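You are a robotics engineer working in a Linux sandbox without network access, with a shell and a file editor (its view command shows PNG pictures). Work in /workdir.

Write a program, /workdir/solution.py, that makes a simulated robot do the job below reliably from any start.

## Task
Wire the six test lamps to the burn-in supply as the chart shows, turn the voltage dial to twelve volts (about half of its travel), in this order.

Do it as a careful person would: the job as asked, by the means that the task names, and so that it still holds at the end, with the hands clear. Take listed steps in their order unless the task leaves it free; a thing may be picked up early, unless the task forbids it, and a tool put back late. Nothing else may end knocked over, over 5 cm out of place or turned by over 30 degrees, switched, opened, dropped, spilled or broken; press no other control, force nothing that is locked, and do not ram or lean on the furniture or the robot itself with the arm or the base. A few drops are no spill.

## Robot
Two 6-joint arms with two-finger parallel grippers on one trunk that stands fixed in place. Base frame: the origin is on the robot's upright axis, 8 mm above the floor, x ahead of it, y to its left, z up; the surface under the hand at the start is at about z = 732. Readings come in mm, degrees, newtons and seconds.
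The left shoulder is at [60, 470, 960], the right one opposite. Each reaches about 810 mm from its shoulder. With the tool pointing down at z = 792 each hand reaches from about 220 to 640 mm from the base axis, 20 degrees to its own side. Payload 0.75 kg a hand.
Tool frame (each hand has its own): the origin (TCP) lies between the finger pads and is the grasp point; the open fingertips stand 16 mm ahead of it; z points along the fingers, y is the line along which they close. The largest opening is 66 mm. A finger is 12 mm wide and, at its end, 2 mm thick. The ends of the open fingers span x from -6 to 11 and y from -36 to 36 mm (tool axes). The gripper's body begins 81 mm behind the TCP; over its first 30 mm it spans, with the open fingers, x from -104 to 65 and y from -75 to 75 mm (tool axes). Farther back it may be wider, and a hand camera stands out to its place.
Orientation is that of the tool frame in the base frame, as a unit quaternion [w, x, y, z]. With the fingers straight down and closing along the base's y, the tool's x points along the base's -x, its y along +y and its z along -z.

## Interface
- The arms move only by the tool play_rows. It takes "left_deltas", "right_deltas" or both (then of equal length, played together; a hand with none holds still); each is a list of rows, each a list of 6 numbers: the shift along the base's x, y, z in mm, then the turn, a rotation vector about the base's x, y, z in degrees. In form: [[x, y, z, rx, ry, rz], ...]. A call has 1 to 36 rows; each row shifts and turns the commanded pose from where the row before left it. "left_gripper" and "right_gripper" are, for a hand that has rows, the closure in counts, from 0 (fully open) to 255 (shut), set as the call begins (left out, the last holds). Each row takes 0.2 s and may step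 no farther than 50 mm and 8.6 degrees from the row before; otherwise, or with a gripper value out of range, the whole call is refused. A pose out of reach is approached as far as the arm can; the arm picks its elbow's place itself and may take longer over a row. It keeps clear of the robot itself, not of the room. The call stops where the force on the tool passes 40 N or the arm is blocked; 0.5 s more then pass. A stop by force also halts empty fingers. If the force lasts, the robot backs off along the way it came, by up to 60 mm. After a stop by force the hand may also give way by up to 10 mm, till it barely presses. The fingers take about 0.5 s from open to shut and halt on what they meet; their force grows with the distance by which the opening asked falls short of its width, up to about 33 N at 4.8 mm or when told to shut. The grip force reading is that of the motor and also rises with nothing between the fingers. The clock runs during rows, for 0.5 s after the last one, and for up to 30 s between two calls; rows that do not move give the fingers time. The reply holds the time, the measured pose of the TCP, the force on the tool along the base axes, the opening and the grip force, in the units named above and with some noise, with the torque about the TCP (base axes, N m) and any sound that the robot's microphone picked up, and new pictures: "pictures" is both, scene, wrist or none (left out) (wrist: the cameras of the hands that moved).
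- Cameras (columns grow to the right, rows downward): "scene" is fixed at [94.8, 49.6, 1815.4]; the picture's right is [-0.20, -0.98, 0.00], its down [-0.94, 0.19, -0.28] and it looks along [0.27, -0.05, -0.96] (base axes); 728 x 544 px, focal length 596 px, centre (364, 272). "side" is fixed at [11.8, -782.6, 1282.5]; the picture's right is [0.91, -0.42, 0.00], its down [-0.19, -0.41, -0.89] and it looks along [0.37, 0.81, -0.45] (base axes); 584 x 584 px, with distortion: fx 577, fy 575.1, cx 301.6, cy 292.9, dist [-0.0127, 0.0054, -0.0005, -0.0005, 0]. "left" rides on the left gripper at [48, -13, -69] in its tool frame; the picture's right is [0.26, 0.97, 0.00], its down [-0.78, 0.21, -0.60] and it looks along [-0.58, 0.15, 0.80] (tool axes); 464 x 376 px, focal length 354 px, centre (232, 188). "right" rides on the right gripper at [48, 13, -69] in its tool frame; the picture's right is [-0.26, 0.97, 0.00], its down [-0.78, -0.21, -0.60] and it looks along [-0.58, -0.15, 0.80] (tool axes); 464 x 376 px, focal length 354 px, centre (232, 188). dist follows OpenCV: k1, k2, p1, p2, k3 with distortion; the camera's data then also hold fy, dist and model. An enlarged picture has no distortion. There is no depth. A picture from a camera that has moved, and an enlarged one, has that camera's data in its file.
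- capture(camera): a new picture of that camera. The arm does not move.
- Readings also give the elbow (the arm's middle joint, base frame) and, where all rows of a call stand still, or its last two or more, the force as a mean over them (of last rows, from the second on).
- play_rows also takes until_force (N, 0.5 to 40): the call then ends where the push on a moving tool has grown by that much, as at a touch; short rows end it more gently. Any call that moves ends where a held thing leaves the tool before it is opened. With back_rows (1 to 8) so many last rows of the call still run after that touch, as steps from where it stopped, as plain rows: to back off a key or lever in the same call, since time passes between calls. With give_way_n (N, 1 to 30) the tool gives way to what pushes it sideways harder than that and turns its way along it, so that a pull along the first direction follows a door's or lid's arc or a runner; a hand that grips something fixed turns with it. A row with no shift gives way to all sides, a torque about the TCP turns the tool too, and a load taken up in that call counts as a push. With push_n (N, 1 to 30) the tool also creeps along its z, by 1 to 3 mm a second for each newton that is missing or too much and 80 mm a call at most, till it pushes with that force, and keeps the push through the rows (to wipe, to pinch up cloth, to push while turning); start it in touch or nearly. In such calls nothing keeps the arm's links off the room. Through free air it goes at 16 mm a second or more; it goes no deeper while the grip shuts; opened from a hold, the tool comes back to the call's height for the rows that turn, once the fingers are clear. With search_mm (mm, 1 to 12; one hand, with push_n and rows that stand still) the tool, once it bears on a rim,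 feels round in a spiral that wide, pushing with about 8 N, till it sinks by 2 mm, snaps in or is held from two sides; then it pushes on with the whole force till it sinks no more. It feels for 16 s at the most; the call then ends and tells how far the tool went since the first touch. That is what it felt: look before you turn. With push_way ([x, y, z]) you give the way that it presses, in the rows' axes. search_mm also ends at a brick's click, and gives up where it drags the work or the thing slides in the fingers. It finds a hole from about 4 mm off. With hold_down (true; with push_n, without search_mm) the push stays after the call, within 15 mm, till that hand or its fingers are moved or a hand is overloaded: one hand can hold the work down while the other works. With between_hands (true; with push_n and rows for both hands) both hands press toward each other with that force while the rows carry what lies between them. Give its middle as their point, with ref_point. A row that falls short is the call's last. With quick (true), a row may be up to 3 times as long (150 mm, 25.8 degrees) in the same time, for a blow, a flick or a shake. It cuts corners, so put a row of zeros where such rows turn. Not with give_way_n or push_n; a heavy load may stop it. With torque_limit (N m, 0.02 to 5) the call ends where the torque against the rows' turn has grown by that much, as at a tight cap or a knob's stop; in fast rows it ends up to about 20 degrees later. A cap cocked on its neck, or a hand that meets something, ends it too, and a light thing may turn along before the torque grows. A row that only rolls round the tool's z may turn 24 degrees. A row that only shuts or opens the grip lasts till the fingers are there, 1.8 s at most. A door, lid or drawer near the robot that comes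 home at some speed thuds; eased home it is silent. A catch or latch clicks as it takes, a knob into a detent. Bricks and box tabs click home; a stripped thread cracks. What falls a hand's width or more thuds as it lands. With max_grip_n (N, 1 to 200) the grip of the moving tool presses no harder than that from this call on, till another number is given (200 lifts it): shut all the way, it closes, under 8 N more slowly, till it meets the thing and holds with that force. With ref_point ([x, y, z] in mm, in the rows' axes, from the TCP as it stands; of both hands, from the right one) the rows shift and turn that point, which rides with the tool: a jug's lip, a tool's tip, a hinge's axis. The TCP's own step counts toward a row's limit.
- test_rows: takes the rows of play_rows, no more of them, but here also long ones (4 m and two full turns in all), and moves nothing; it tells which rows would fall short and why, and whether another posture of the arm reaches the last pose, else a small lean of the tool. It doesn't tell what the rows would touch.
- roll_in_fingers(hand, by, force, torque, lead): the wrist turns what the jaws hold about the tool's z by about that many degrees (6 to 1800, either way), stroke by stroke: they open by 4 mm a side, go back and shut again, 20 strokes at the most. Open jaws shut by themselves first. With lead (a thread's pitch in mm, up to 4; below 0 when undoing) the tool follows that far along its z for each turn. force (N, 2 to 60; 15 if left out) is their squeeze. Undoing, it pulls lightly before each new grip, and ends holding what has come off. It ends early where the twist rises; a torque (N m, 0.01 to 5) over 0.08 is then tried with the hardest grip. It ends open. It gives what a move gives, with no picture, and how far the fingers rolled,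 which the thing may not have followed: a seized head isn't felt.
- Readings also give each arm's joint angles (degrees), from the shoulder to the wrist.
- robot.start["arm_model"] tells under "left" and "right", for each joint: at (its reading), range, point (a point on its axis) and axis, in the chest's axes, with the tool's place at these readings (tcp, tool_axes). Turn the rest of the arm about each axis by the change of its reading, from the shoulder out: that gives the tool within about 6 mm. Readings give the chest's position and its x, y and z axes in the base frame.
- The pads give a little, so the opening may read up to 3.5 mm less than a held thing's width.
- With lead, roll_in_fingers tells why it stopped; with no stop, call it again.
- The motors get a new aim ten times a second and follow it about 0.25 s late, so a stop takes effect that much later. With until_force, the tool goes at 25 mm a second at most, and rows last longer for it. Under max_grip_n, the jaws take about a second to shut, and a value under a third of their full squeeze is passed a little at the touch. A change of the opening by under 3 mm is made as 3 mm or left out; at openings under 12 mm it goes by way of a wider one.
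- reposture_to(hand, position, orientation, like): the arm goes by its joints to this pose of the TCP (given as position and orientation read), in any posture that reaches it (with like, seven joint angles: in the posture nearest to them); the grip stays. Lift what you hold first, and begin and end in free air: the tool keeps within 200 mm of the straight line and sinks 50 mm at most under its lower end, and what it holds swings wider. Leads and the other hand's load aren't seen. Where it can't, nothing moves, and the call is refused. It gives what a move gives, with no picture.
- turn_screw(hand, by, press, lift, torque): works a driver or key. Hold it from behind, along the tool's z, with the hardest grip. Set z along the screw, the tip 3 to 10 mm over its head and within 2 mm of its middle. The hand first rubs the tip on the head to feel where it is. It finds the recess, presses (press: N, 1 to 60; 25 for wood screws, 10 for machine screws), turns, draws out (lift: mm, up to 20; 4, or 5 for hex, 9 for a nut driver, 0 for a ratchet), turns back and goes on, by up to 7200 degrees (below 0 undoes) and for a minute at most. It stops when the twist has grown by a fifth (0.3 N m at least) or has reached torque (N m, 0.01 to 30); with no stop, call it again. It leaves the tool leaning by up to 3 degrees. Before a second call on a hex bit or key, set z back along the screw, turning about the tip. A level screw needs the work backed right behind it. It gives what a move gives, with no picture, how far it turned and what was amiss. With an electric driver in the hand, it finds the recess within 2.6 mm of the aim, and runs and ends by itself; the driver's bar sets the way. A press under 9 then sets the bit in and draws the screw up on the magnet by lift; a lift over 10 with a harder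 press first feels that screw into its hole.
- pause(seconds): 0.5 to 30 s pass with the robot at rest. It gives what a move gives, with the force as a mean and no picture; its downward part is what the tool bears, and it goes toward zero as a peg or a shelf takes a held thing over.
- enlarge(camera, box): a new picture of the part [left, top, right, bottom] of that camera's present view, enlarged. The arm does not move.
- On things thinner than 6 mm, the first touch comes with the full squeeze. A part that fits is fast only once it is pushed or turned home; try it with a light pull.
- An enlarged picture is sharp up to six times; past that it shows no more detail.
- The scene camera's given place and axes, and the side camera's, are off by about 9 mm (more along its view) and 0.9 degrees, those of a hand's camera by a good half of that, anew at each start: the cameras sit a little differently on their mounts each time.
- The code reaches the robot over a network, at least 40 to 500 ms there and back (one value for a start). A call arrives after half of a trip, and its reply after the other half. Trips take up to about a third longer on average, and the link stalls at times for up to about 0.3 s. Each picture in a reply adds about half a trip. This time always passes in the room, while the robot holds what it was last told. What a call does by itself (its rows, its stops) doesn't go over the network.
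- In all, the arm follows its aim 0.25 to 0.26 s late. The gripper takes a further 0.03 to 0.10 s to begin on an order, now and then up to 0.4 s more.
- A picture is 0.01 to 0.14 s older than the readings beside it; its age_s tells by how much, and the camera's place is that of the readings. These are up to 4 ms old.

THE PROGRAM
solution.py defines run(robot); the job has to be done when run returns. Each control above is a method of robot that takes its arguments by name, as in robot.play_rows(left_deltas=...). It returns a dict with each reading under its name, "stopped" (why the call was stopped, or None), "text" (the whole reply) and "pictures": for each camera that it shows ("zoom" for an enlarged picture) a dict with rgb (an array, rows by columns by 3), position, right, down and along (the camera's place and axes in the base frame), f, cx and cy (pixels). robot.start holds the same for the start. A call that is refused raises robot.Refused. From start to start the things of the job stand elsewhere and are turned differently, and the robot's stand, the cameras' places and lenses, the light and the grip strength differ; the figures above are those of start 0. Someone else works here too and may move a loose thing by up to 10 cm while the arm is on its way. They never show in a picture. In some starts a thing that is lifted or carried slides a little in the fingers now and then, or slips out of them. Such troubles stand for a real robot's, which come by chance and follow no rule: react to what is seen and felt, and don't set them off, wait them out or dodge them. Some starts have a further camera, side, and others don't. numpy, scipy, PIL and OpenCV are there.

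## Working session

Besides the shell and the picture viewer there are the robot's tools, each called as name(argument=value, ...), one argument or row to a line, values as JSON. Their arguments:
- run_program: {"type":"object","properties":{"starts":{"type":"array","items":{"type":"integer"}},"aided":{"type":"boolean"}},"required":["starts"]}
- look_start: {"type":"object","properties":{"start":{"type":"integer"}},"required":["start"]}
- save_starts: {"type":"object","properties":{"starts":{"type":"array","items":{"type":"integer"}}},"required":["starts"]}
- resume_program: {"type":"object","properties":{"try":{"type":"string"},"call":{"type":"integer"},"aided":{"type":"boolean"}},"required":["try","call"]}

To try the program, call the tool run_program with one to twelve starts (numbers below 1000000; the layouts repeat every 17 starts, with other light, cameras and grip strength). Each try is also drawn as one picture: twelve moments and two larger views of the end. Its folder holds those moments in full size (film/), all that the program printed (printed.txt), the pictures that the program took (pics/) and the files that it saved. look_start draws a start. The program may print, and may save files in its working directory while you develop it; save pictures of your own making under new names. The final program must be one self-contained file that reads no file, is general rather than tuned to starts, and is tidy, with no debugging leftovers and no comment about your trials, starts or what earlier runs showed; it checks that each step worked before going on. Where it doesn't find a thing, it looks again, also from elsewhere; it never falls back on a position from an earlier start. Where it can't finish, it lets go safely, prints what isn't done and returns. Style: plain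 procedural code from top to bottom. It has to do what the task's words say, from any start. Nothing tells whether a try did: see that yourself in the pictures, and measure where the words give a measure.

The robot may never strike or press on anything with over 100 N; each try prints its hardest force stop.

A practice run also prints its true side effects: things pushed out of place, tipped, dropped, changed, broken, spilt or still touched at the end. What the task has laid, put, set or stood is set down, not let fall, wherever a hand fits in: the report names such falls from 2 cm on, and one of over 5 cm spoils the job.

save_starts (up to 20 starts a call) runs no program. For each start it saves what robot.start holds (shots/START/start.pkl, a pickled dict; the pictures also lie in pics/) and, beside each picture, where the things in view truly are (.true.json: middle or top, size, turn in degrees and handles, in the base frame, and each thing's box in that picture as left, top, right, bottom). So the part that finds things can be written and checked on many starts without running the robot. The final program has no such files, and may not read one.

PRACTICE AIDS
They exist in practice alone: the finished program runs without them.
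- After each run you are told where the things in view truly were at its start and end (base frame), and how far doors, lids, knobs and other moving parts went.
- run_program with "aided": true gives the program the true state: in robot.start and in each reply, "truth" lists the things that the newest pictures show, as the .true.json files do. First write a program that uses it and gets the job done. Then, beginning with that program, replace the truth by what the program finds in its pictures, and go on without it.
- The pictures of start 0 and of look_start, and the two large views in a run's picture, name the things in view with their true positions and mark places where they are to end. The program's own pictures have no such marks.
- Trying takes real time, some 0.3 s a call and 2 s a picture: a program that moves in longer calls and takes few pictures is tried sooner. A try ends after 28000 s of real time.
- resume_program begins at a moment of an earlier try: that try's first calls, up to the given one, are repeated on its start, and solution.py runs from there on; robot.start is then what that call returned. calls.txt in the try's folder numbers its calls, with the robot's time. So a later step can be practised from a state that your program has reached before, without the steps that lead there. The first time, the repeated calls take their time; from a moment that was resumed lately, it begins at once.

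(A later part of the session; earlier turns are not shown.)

```bash
cd /workdir && cp solution.py final_039.py && sed -n 620,1290p solution.py
```

```text
    red, green, _ = np.moveaxis(blurred(view.rgb, 1.5), 2, 0)
    size = int(45 * view.focal * -view.pose[2, 2] / view.pose[2, 3]) | 1
    mat = cv2.morphologyEx(np.uint8((red < .72 * green) & (green > 30)), cv2.MORPH_OPEN, np.ones((3, 3)))
    return cv2.morphologyEx(mat, cv2.MORPH_CLOSE, np.ones((size, size)))


def tone(view, colour):
    """An image in which a plug of this colour stands higher than the mat, the rig and the room."""
    light = np.log(blurred(view.rgb, .8) + 25)
    return np.dstack([light, light.min(2), light.max(2)]) @ np.float32(TONES[colour])


def plug_look(view, colour):
    return view, np.dstack([2 * likeness(view, colour), tone(view, colour)])


def shown_share(view, plug):
    return sample(view.clear, project(view, transform(plug, grid([-26, -14, 0, 14], [-8, 8], [3])))).mean()


def plug_outline(eye):
    """Points of a plug's silhouette from this place in its frame, with their outward directions."""
    rounding = 2.5
    corners = grid(*[(-half, half) for half in PLUG_HALF - rounding])
    sideways = unit(np.cross(eye, X))
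    axes = np.array([sideways, np.cross(unit(eye), sideways), -unit(eye)])

    def flat(points):
        local = (points - eye) @ axes.T
        return (local[:, :2] / local[:, 2:] * norm(eye)).astype(np.float32)

    hull = corners[cv2.convexHull(flat(corners), returnPoints=False)[:, 0]]
    points, ways = [], []
    for start, end in zip(hull, np.roll(hull, -1, 0)):
        way = unit(np.cross(end - start, start - eye))
        way *= np.sign(way @ start)
        count = 9 if start[0] != end[0] else 5
        points += list(np.linspace(start, end, count) + rounding * way)
        ways += [way] * count
    points, ways = np.array(points), np.array(ways)
    stubs = flat(grid([-30, -26, -22, -18, 17, 20, 23], [0], [0]))
    free = norm(flat(points + ways)[:, None] - stubs, axis=2).min(1) > 4.2
    points, ways = list(points[free]), list(ways[free])
    for x, side in grid([-17, -19, -21, -23], [-1, 1]):
        point = x * X + side * sideways * np.interp(x, [-24, -14], [3.1, 4.6])
        if cv2.pointPolygonTest(flat(hull), flat(point[None])[0].tolist(), True) < -rounding - 1:
            points.append(point)
            ways.append(side * sideways)
    return np.array(points), np.array(ways)


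def outline_match(view, image, poses):
    """For each pose, how well the image falls off across the plug's silhouette (1 at best)."""
    points, ways = plug_outline(place(inv(poses[0]) @ view.pose))
    shown = sample(view.clear, project(view, transform(poses[0], points + ways))) > .99
    offsets = np.array([-1, 1])[:, None] * [.3, .8, 2.]
    probes = points[shown] + offsets[..., None, None] * ways[shown]
    local = transform(inv(view.pose) @ poses, probes.reshape(-1, 3))
    values = sample(image, local[..., :2] * (view.focal / local[..., 2:]) + view.centre)
    values = values.reshape(len(poses), 2, -1)
    channels = np.atleast_3d(image).shape[2]
    return np.tanh(values[:, 0] - values[:, 1]).clip(-.3).sum(1) / (3 * channels * max(shown.sum(), 12))


def fit_plug(looks, guess, spread, rounds=12):
    """The plug's pose that best fits these (view, image) pairs, and its match in each.

    `spread` is how far the guess may be off along and about the plug's own axes.
    """
    draws = np.random.default_rng(0).standard_normal((rounds, 500, 6))
    draws[:, 0] = 0
    mean, shape = np.zeros(6), np.eye(6)
    for draw in draws:
        trials = mean + draw @ shape.T
        poses = guess @ frame((trials * spread)[:, :3], turn((trials * spread)[:, 3:]))
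        matches = np.array([outline_match(view, image, poses) for view, image in looks])
        best = trials[np.argsort(.006 * (trials ** 2).sum(1) - matches.sum(0))[:30]]
        mean, shape = best.mean(0), np.linalg.cholesky(np.cov(best.T) + .15 * shape @ shape.T)
    return poses[0], matches[:, 0]


def plug_template(yaw):
    """Weights for a plan at 2 mm a pixel that favour a plug with this heading."""
    along, across, _ = (grid(range(-34, 35, 2), range(-34, 35, 2), [0]) @ spin(2, yaw)).T.reshape(3, 35, 35)
    off_body = np.maximum(np.abs(along) - 13, np.abs(across) - 5.5)
    off_boot = np.maximum(np.abs(along + 23) - 9, np.abs(across) - 1.8)
    around = (off_body > 4) & (off_body < 9) & (off_boot > 3)
    pin = (np.abs(along - 25) < 7) & (np.abs(across) < 3)
    return sum(weight * area / area.sum()
               for weight, area in ((1, off_body < 0), (.2, off_boot < 0), (-1, around), (-.2, pin)))


def spot_plugs(view, image):
    """Plugs that lie on the bench, as (match, pose), from a view and its likeness to their colour."""
    xs, ys = np.arange(-320, 60, 2.), np.arange(-710, 710, 2.)
    plan = sample(image * view.clear, project(view, grid(xs, ys, [8]).reshape(len(xs), -1, 3)))
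    plan[xs > -3] = 0
    solid = cv2.blur(plan, (5, 5)) - cv2.blur(plan, (25, 25))
    solid *= (xs[:, None] > BENCH_FRONT - 3) & (np.abs(ys) < BENCH_SIDE - 6)
    yaws = np.radians(np.arange(0, 360, 10))
    templates, plugs = [plug_template(yaw) for yaw in yaws], []
    for _ in range(6):
        row, column = np.unravel_index(solid.argmax(), solid.shape)
        if solid[row, column] < .5:
            break
        window = plan[row - 30:row + 31, column - 30:column + 31]
        scores = np.array([cv2.filter2D(window, -1, template)[20:41, 20:41] for template in templates])
        k, i, j = np.unravel_index(scores.argmax(), scores.shape)
        x, y = xs[row + i - 10], ys[column + j - 10]
        solid[row - 8:row + 9, column - 8:column + 9] = 0
        if scores[k, i, j] > .5:
            solid[np.hypot(xs[:, None] - x, ys - y) < 20] = 0
            guess = frame((x, y, PLUG_HALF[2]), spin(2, yaws[k]))
            pose, match = fit_plug([(view, 2 * image)], guess, [2, 1.5, 0, 0, 0, .1], rounds=5)
            plugs.append(((match[0] + scores[k, i, j]) / 2 - .2 * ramp(shown_share(view, pose), 1, .75), pose))
    return plugs


# ---------------------------------------------------------------- getting to know the place

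def make_job(robot):
    """All that the program learns.

    `bench` is the bench frame's place and turn, at first a mere guess. `wired` holds the sockets whose plug
    is home, and `entered` all that have had a plug in them, and so may still tether its lead.
    """
    arms = [make_arm(robot.start, "left", 1), make_arm(robot.start, "right", -1)]
    return SimpleNamespace(robot=robot, reply=robot.start, arms=arms, sounds="", scene_pose=None, rough_bench=None,
                           bench=np.array([500, 0, USUAL_HEIGHT, 0]), unknowns=np.zeros(4 + 2 * len(ERROR_SPREAD)),
                           chart={}, wired={}, ends=[], cover={}, phantoms={colour: [] for colour in COLOURS},
                           entered=set(), draws=Counter(), setbacks=Counter(), misses=Counter())


def park(job, arms):
    """Lifts these arms and folds them back, out of the scene camera's way."""
    for step in (45, 25, 15):
        paths = []
        for arm in arms:
            rest = inverse_kinematics(arm, frame((30, arm.side * 170, 1060), attitude(-90 * arm.side, 0)))
            lifted = kinematics(arm, arm.joints)
            lifted[2, 3] = max(lifted[2, 3], job.bench[2] + 130)
            path = route(arm, arm.joints, inverse_kinematics(arm, lifted), step)
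            paths.append((arm, path + route(arm, path[-1], rest, step)))
        if not play(job, paths):
            return


def scene_view(job):
    park(job, job.arms)
    picture = job.robot.capture(camera="scene")["pictures"]["scene"]
    reported = inv(bench_pose(job)) @ reported_pose(picture)
    return make_view(picture, reported if job.scene_pose is None else job.scene_pose)


def hand_views(job, x, y, z, yaw, tilt):
    """Views of the hand cameras, with the left hand in this pose and the right one in its mirror image."""
    poses = [frame((x, arm.side * y, z), attitude(arm.side * yaw, tilt)) for arm in job.arms]
    play(job, [(arm, path_through(job, arm, [pose])) for arm, pose in zip(job.arms, poses)],
         left_gripper=0, right_gripper=0)
    return [hand_view(job, arm) for arm in job.arms]


def fit_scene(job):
    """Finds the scene camera's true pose from the edges of the rig; tells whether they fit."""
    view = scene_view(job)
    parts = [enlarge(job, "scene", view, grid([-20, 120], [y - 165, y + 165], [0, 90])) for y in (290, 0, -290)]
    edges, fits = rig_edges(place(view.pose)), []
    for offset in grid([0, -18, 18], [0, -18, 18], [0]):
        for chosen in (edges, edges[edges[:, 2] >= BAND_TOP]):
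            rough = fit_camera([reposed(part, shifted(view.pose, offset)) for part in parts], chosen,
                               np.array([50, 0, BOX_TOP]), (15, .012), (10, 7, 5, 3))
            fits += [fit_camera([reposed(part, shifted(rough.pose, shift * X)) for part in parts], edges,
                                rough.pivot, (15, .008), (2, 2, 2)) for shift in (-4, 0, 4)]
    fit = max(fits, key=lambda fit: fit.agreeing * ramp((view.pose @ inv(fit.pose))[2, 2], .995, .999))
    if is_sound(fit) and fit.agreeing > 150:
        job.scene_pose = fit.pose
    return job.scene_pose is not None


def track_rig(views, pivot):
    return fit_camera(views, rig_edges(place(views[0].pose)), pivot, (8, .03), (6, 4, 3, 2, 1.5, 1.5))


def search_rig(view, pivot):
    """Fits a hand camera to the rig when its pose may be far off."""
    edges = rig_edges(place(view.pose))
    fits = [fit_camera([reposed(view, pose)], edges, pivot, (15, .06), (12, 10, 8, 5, 3, 2, 1.5))
            for pose in (view.pose, *likely_turns(view))]
    best = max(fits, key=lambda fit: fit.agreeing * (1.15 if fit is fits[0] else 1))
    return track_rig([reposed(view, best.pose)], best.pivot)


def fit_fingers(arm, views):
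    """Notes where a hand camera sees its own fingers, which alone are dark in all of its views."""
    own = reposed(views[0], None)
    own.rgb, own.clear = np.max([view.rgb for view in views], 0), np.ones_like(own.clear)
    edges = finger_edges(arm.width)
    fits = [fit_camera([reposed(own, mount)], edges, np.zeros(3), (6, .01), (12, 10, 7, 4, 2, 1, 1), channel=1)
            for mount in (camera_mount(arm), arm.mount)]
    fit = max(fits, key=lambda fit: fit.agreeing)
    if is_sound(fit):
        arm.finger_fit = sighting(fit, None, (.15, .008))


def calibrate_arms(job):
    """Shows the rig to both hand cameras from several sides."""
    views = {arm.name: [] for arm in job.arms}
    for x, y, z, yaw, tilt in ((-170, 130, 185, -15, 15), (-140, 220, 140, 0, 10), (-110, 350, 80, -45, 20),
                               (-60, 260, 60, 0, 12), (-100, 200, 70, 45, 25), (-90, 120, 60, -10, 35)):
        paths = []
        for arm in job.arms:
            poses = frame((x, arm.side * y + job.bench[1] * -.5, z),
                          attitude(arm.side * yaw, tilt - np.array([0, 8, 16, 24])))
            pose = poses[np.minimum(comfort(joints_for(job, arm, poses)), 5).argmax()]
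            paths.append((arm, path_through(job, arm, [pose])))
        play(job, paths)
        for arm in job.arms:
            view = hand_view(job, arm)
            fit = search_rig(view, place(tool_pose(job, arm)))
            views[arm.name].append(view)
            if is_sound(fit):
                arm.sightings.append(sighting(fit, arm.joints, (.4, .002)))
        calibrate(job)
    for arm in job.arms:
        fit_fingers(arm, views[arm.name])
    calibrate(job)
    return all(len(arm.sightings) >= 4 for arm in job.arms)


def guess_bench(job, views):
    """Puts the bench frame where these views show the supply; tells whether they do."""
    score, x, y, yaw = max(find_supply(reposed(view, bench_pose(job) @ view.pose)) for view in views)
    if score > .55:
        job.bench = job.rough_bench = np.array([x, y, USUAL_HEIGHT, yaw])
    return score > .55


def locate_rig(job):
    """Finds the rig, with the hand cameras if the scene camera fails, and calibrates cameras and arms on it."""
    first_guess = job.bench
    if guess_bench(job, [scene_view(job)]) and fit_scene(job) and calibrate_arms(job):
        return True
    job.bench = first_guess
    return guess_bench(job, hand_views(job, -200, 170, 390, -30, -10)) and calibrate_arms(job) and fit_scene(job)


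# ---------------------------------------------------------------- the wiring chart

# The chart leans back behind the supply. Each row has a holder's letter, a lead's colour and a socket's number.
CHART_LEAN, CHART_ROWS, CHART_COLUMN = np.radians(30), 35.4 * np.arange(2.5, -3, -1), 151.
# The printed colours, as shares of the paper's white.
INKS = {"red": (.88, .26, .26), "yellow": (1.05, .88, .25), "green": (.28, .75, .38), "blue": (.22, .42, .88),
        "white": (1.05, 1.05, 1.1), "black": (.2, .22, .25)}
# The chart's letters and numbers, at 2.5 mm a dot.
TYPEFACE = """
...oo... oooooo.. ..oooo.. oooooo.. .oooooo. .oooooo. ...oo... ..oooo.. ..oooo.. ....oo.. .oooooo. ...ooo..
..oooo.. ooooooo. .oooooo. ooooooo. .oooooo. .oooooo. .oooo... .oooooo. .oooooo. ...ooo.. .ooooo.. ..ooooo.
..oooo.. oo...oo. ooo...oo oo...ooo .oo..... .oo..... .o.oo... .oo..oo. .oo..oo. ...ooo.. .oo..... .oo.....
.oo..oo. ooooooo. oo...... oo....oo .oo..... .oo..... ...oo... ....ooo. ....ooo. ..oooo.. .ooooo.. .ooooo..
.oo..oo. ooooooo. oo...... oo....oo .oooooo. .oooooo. ...oo... ...ooo.. ...ooo.. .oo.oo.. .oooooo. .oooooo.
.oooooo. oo...ooo oo...... oo....oo .oo..... .oooooo. ...oo... ..ooo... ....ooo. .oo.oo.. .....oo. .oo..oo.
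.oooooo. oo....oo ooo...oo oo...ooo .oo..... .oo..... ...oo... .ooo.... .o...oo. .ooooooo .....oo. .oo..oo.
oo....oo oooooooo .ooooooo ooooooo. .oooooo. .oo..... .oooooo. .oooooo. .oooooo. ....oo.. .oooooo. .oooooo.
oo....oo ooooooo. ..oooo.. oooooo.. .oooooo. .oo..... .oooooo. .oooooo. ..oooo.. ....oo.. ..oooo.. ..oooo..
"""


def chart_pose(view):
    """The pose of the chart in which its tiles are darkest against its paper."""
    image = np.log(blurred(view.rgb.min(2), 1.) + 20)
    gaps = CHART_ROWS[1:] - np.diff(CHART_ROWS) / 2
    tiles = grid([0], np.outer([-1, 1], [CHART_COLUMN - 15, CHART_COLUMN + 15]).ravel(), CHART_ROWS)
    pairs = [(tiles, tiles * [1, 0, 1] + 183 * np.sign(tiles) * Y), (tiles[5::6], tiles[5::6] - 27 * Z),
             (tiles[::6], tiles[::6] + 23 * Z)]
    across = [-CHART_COLUMN - 15, -100, -60, 60, 100, CHART_COLUMN + 15]
    pairs += [(grid([0], across, rows), grid([0], across, gaps)) for rows in (CHART_ROWS[1:], CHART_ROWS[:-1])]
    trials = grid(range(190, 351, 8), range(-220, 221, 8), [123], range(-24, 25, 4))
    for step in (2.5, 1.5, .8, 0):
        poses = frame(trials[:, :3], spin(2, np.radians(trials[:, 3])) @ spin(1, CHART_LEAN))
        dark, light = (sample(image, project(view, transform(poses, np.vstack(points)))) for points in zip(*pairs))
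        best = (np.clip(light - dark, -.8, .8) * (dark * light > 0)).sum(1).argmax()
        trials = trials[best] + step * grid(*[range(-4, 5)] * 4) * [1, 1, 1, .4]
    return poses[best]


def glyph_scores(patch, glyphs):
< truncated lines 287-382 >
...LL - transform(inv(bench_pose(job)), elbows)[:, 1] - 10


def strain(job, arm, poses, opening=PICK_OPENING):
    """A cost for each pose of the tool: nought if it is easy, infinite if it is out of reach or collides."""
    joints = joints_for(job, arm, poses)
    ease = comfort(joints)
    room = np.zeros(ease.shape)
    room[ease > 0] = np.minimum(clearance(job, poses[ease > 0], opening), elbow_room(job, arm, joints[ease > 0]))
    return np.where(room > 2, 10 * ramp(ease, 18, 0) ** 2 + 8 * ramp(room, 9, 2), np.inf)


def handling_costs(job, arm, poses):
    """The costs of lifting or setting down a plug with the tool in these poses.

    A wrist that is wound past half a turn would twist the lead as it unwinds.
    """
    joints = joints_for(job, arm, poses)
    wound = np.abs(joints[..., 3] + joints[..., 5]) > np.pi
    return strain(job, arm, poses) + strain(job, arm, raised(poses)) + 80 * wound


def socket_pose(name, gap, roll=0.):
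    """A plug's pose with its pin this far before a socket."""
    return frame((-PIN_END - gap, SOCKET_Y[name], SOCKET_Z), spin(0, np.radians(roll)))


def grip_pose(tilt, back, rise=0.):
    """The tool in a plug's frame, with the fingers crossing its axis this far behind its middle."""
    angle = np.radians(tilt)
    depth = 5.3 - rise - 5.1 * np.abs(np.sin(angle))
    return frame(np.stack([depth * np.tan(angle) - back, 0 * depth, -depth], -1), attitude(0, tilt))


def raised(pose):
    """The tool's pose for travelling, above the leads and away from the rig and the wall."""
    return frame(np.clip(place(pose), [-np.inf, -FREE_SIDE, 80], [-70, FREE_SIDE, np.inf]), pose[..., :3, :3])


def covered(job, points, colours):
    """How much of the leads of these colours the last survey showed at these points."""
    plan = np.max([job.cover[colour] for colour in colours], 0)
    sights = points - place(job.scene_pose)
    level = points - sights * (points[..., 2:] - PLAN_Z) / sights[..., 2:]
    return sample(plan, level[..., 1::-1] - [PLAN_Y[0], PLAN_X[0]])


def crowding(job, end, points):
    """The share of each set of points that is covered by leads other than this one."""
    return covered(job, points, [colour for colour in COLOURS if colour != end.colour]).mean(-1)


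def plug_distance(job, end, points):
    """How near each set of points comes to a loose plug of another lead."""
    gaps = [box_distance(transform(inv(other.plug), points), -PLUG_HALF - 6 * X, PLUG_HALF + 6 * X)
            for other in job.ends if other.colour != end.colour]
    return np.min([np.full(points.shape[:-1], 999), *gaps], (0, -1))


def insertion_costs(job, arm, name, grips):
    """For each grip, the cost of its easiest way into a socket, and the roll about the pin for it.

    A nearly straight elbow is avoided: its friction reads as a force that stops the push.
    """
    rolls = arm.side * np.array([0, -8, -16, -24, -32, 10, 20])
    seated = socket_pose(name, -11, rolls) @ grips[..., None, :, :]
    elbows = np.degrees(joints_for(job, arm, seated)[..., 2])
    costs = strain(job, arm, seated) + strain(job, arm, shifted(seated, -(STANDOFF + 11) * X))
    costs += .25 * np.abs(rolls) + 10 * ramp(elbows, 62, 30)
    return costs.min(-1), rolls[costs.argmin(-1)]


def grasp_options(job, arm, end, backs, turns):
    """Ways for an arm to take a loose plug, each with its grip, its roll about the plug and a cost.

    The fingers stay above a cable that lies beside the plug, and shun other plugs and a cable that
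    lies across it. After a setback the costs are shuffled, so that the next try differs from the last.
    """
    tilts, backs, turns = grid(range(10, 56, 5), backs, turns).T
    rolls = np.array([0, -7, 7, -14, 14, -21, 21, -28, 28, -35, 35])[:, None]
    beside = grid(range(-6, 7, 2), [-13, -11, -9, 9, 11, 13], [-3]) + place(grip_pose(tilts, backs))[:, None] * X
    across = grid(range(-14, 9, 2), [-3, 0, 3], [7]) - backs[:, None, None] * X
    missed = job.misses[end.colour] > 0 and end.match > 0
    best_roll = 21 * missed * (-1) ** job.setbacks[end.socket]
    hemmed = ramp(crowding(job, end, transform(end.plug, beside)), .01, .06).clip(.7 * missed)
    crossed = ramp(crowding(job, end, transform(end.plug, across)), .02, .15)
    blocked = ramp(plug_distance(job, end, transform(end.plug, beside)), 2, -1)
    grips = grip_pose(tilts, backs, 3.6 * hemmed) @ frame(rotation=spin(2, turns))
    tools = end.plug @ frame(rotation=spin(0, np.radians(rolls))) @ grips
    costs = handling_costs(job, arm, tools) + .4 * np.abs(rolls - best_roll) + turns
    costs += .3 * strain(job, arm, tools @ frame(-HOVER * Z), PICK_OPENING + 6)
    costs += 15 * ramp(np.degrees(joints_for(job, arm, raised(tools))[..., 2]), 45, 20)
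    costs += .15 * np.abs(tilts - 18) + .8 * np.abs(backs - 5) + hemmed * (4 + .3 * tilts) + 40 * crossed + 50 * blocked
    costs += 5 * job.setbacks[end.socket] * np.random.default_rng(job.setbacks[end.socket]).random(len(tilts))
    return SimpleNamespace(grips=grips, rolls=rolls[costs.argmin(0), 0], costs=costs.min(0))


def cheapest(plans):
    return min(plans, key=lambda plan: plan.cost)


def plan_wiring(job, end):
    """The best way to take a loose plug straight to its socket; its cost is infinite if there is none."""
    plans = []
    for arm in job.arms:
        options = grasp_options(job, arm, end, [5, 8, 1], [0])
        costs = options.costs + insertion_costs(job, arm, end.socket, options.grips)[0]
        best = costs.argmin()
        plans.append(SimpleNamespace(cost=costs[best], arm=arm, end=end, spot=None, drawing=False,
                                     grip=options.grips[best], roll=options.rolls[best]))
    return cheapest(plans)


# The patch of bench that a plug and the fingers beside it need, in the plug's frame.
FOOTPRINT = grid(range(-20, 25, 3), range(-15, 16, 3), [0])


def spot_costs(job, end, spots):
    """How unfit these poses are for a plug to lie in, next to the other leads."""
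    points = transform(spots, FOOTPRINT)
    return 120 * crowding(job, end, points) + 30 * ramp(plug_distance(job, end, points), 25, -5) ** 2


def free_spots(job, end):
    """Poses in which this plug could be laid down, with a cost for crowding and for wiring it from there."""
    x, y, yaw = grid(range(-185, -100, 20), range(-520, 521, 20), range(-90, 91, 30)).T
    spots = frame(np.c_[x, y, np.full(len(x), PLUG_HALF[2])], spin(2, np.radians(yaw)))
    costs = spot_costs(job, end, spots) + .02 * np.abs(y - SOCKET_Y[end.socket]) + .1 * np.abs(yaw - 50 * end.side)
    for name in job.entered & set(job.chart[end.colour]):
        costs[np.hypot(x, y - SOCKET_Y[name]) > 400 - end.inset] = np.inf
    grips = grip_pose(np.arange(15, 50, 10), 5)
    return spots, costs + np.min([strain(job, arm, spots[:, None] @ grips)
                                  + insertion_costs(job, arm, end.socket, grips)[0] for arm in job.arms], (0, 2))


def lanes(job, end):
    """Poses far out for a plug, with its lead stretched along that half of the bench, and their costs.

    The farther out a lead's socket on the supply is, the nearer to the rig it should lie. It should
    keep off the other leads, above all near a plug by which one of them has yet to be lifted.
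    In the lanes next to the robot the hand may lean, so that its arm need not fold so tightly.
    """
    x, y, slant = grid(range(-185, -44, 10), end.side * np.arange(500, 571, 10), range(-10, 11, 2)).T
    spots = frame(np.c_[x, y, np.full(len(x), PLUG_HALF[2])], spin(2, np.radians(90 * end.side + slant)))
    tails = spots @ frame(-LEAD_LENGTH * X)
    cable = transform(spots, grid(np.arange(-LEAD_LENGTH, 0, 5), range(-12, 13, 4), [0]))
    outward = end.side * SOCKET_Y[job.chart[end.colour][1]]
    lane = np.interp(outward, [21, 105], [-160, -60])
    costs = spot_costs(job, end, spots) + spot_costs(job, end, tails)
    costs += 200 * crowding(job, end, cable) + 25 * ramp(plug_distance(job, end, cable[:, 3::7]), 32, 5)
    for other in job.ends:
        if other.colour != end.colour and other.socket in HOLDERS and not job.draws[other.colour]:
            costs += 15 * ramp(norm(cable[:, 3::14, None] - other.course[:60:6], axis=-1).min((1, 2)), 45, 10)
    costs += .3 * np.abs(end.side * tails[:, 1, 3] - np.clip(outward - 10, 30, 85))
    costs += .15 * np.abs(tails[:, 0, 3] - lane) + .1 * np.abs(x - lane)
    costs += 40 * ramp(np.abs(tails[:, 0, 3] + 108), 53, 90)
    leaning = spots[x < -120] @ frame(2.5 * Z, spin(0, np.radians(20 * end.side)))
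    return np.vstack([spots, leaning]), np.r_[costs, costs[x < -120] + 5]


def plan_laying(job, end, spots, costs, drawing=False):
    """The best way to take a loose plug to one of these spots, which have these costs; if `drawing`, to a lane."""
    plans, chosen = [], np.argsort(costs)[:320]
    spots, costs = spots[chosen], costs[chosen]
    for arm in job.arms:
        options = grasp_options(job, arm, end, [5, 9, -2, -8, 20], [0, np.pi])
        for best in np.argsort(options.costs)[:6]:
            tools = spots @ options.grips[best]
            totals = options.costs[best] + costs + handling_costs(job, arm, tools)
            plans.append(SimpleNamespace(cost=totals.min(), arm=arm, end=end, spot=spots[totals.argmin()],
                                         drawing=drawing, grip=options.grips[best], roll=options.rolls[best]))
    return cheapest(plans)


def plan_relay(job, end):
    """The best way to lay a plug on a free spot."""
    spots, costs = free_spots(job, end)
    return plan_laying(job, end, spots, costs + .03 * norm(place(spots) - place(end.plug), axis=1) + 30)


def pose_along(course, index):
    """A pose on a cable's course that points toward its start."""
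    way = course[index - 6] - course[index + 6]
    return frame(course[index - 2:index + 3].mean(0), spin(2, np.arctan2(way[1], way[0])))


def plan_tugs(job, end):
    """Ways to draw a plug that cannot be taken into the open, by the lead's other end or by its cable."""
    holds = [SimpleNamespace(**{**vars(end), "plug": pose_along(end.course, index), "inset": 2.2 * index, "match": 0})
             for index in range(22, min(len(end.course) - 15, 110), 12)]
    shuffle = np.random.default_rng(job.setbacks[end.socket])
    plans = []
    for hold in other_ends(job, end) + holds:
        spots, costs = free_spots(job, hold)
        pulls = norm(place(spots) - place(end.plug), axis=1) - norm(place(hold.plug) - place(end.plug))
        costs += 50 + 60 * ramp(pulls, 80, 30) + .03 * np.abs(pulls) + 8 * job.misses[end.colour] * shuffle.random()
        if hold.inset:
            costs += .15 * hold.inset + 3 * spot_costs(job, hold, hold.plug[None])
            costs += spot_costs(job, hold, spots @ frame(50 * X))
        plans.append(plan_laying(job, hold, spots, np.where(pulls > 25, costs, np.inf)))
    return plans


def other_ends(job, end):
    """The other end of the same lead, if it is loose."""
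    return [other for other in job.ends if other.colour == end.colour and other.socket != end.socket]


def tail_of(job, end):
    """Where a lead's other end is; if it is hidden, where it would lie with the lead stretched out."""
    stops = [place(socket_pose(name, 30)) for name in job.chart[end.colour] if name in job.wired]
    stops += [place(other.plug) for other in other_ends(job, end)]
    return stops[0] if stops else place(end.plug) - end.side * LEAD_LENGTH * Y


def peril(job, end):
    """How near this plug's lead is to falling, from 0 to 1. If it ends short by the edge, the rest hangs over."""
    margin = min(end.plug[0, 3], tail_of(job, end)[0] + 3) - BENCH_FRONT
    return ramp(margin - 35 * (len(end.course) < 160), 25, 0)


def draws_due(job, end):
    """How many draws this plug's lead is worth in all, as it lies now.

    It is worth most if it reaches into the wrong half of the bench or is about to fall. Before any wiring,
    it is also drawn if it is in another's way, is not stretched out, lies near the edge or touches another lead.
    """
    here, there = place(end.plug), tail_of(job, end)
    if job.entered & set(job.chart[end.colour]):
        return 0
    if end.side * (there[1] if end.socket in HOLDERS else -here[1]) < -10 or peril(job, end) > .7:
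        return 4
    if job.wired or any(other.neighbours for other in job.ends if other.socket == job.chart[end.colour][0]):
        return 0
    blocking = any(end.colour in other.neighbours for other in job.ends if other.socket in HOLDERS)
    if blocking or abs(here[1] - there[1]) < 300 or min(here[0], there[0]) < BENCH_FRONT + 35:
        return 3
    return 2 * any(other.neighbours and end.colour in {other.colour, *other.neighbours} for other in job.ends)


DRAW, SUPPLY, HOLDER, WAIT = range(4)


def stage(job, end):
    """When a loose plug's turn comes.

    Each lead is first drawn out of the heap by its lamp's plug and laid in a lane on that half of the bench,
    so that no plug has to pass under a wired lead. The supply is wired next, and the lamp holders last.
    """
    if job.draws[end.colour] < draws_due(job, end):
        return DRAW if end.socket in HOLDERS else WAIT
    return HOLDER if end.socket in HOLDERS else SUPPLY


def hindrance(job, end):
    """How much moving this plug now would upset the others whose turn has come as well.

    It would carry off leads that lie on or by it. Once wired, its lead runs out from the socket over
    the others: that covers plugs near its line, and a plug that has to come back across that line
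    would wind its lead round this one.
    """
    if stage(job, end) == DRAW:
        repeated = job.draws[end.colour] * (30 if draws_due(job, end) > 2 else 100)
        return 20 * sum(end.burdens.values()) + 150 * bool(end.neighbours) + repeated
    line, total = SOCKET_Y[end.socket], 0
    for other in job.ends:
        if other.colour != end.colour and stage(job, other) == stage(job, end):
            beyond = other.side * (other.plug[1, 3] - line)
            winds = ramp(beyond, -80, -30) * (other.side * (SOCKET_Y[other.socket] - line) < 0)
            buried = ramp(abs(beyond), 65, 45) * ramp(other.plug[0, 3], -100, -75)
            total += 40 * end.burdens[other.colour] + 50 * winds + 20 * ramp(abs(beyond), 100, 40) + 100 * buried
    return total


def plan_for(job, end):
    """The best thing to do with a loose plug."""
    if stage(job, end) == DRAW:
        return plan_laying(job, end, *lanes(job, end), drawing=True)
    plan = plan_wiring(job, end)
    return plan if plan.cost < 45 else cheapest([plan, plan_relay(job, end)])


def plan_next(job):
    """The next thing to do with a loose plug, or None. A lead that might fall off the bench goes early."""
    ranked = []
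    for end in job.ends:
        delay = hindrance(job, end) + 6 * job.setbacks[end.socket] ** 2 - 250 * peril(job, end)
        ranked.append((delay + 200 * (end.match == 0) + 400 * stage(job, end), end))
    plans = []
    for delay, end in sorted(ranked, key=lambda entry: entry[0]):
```

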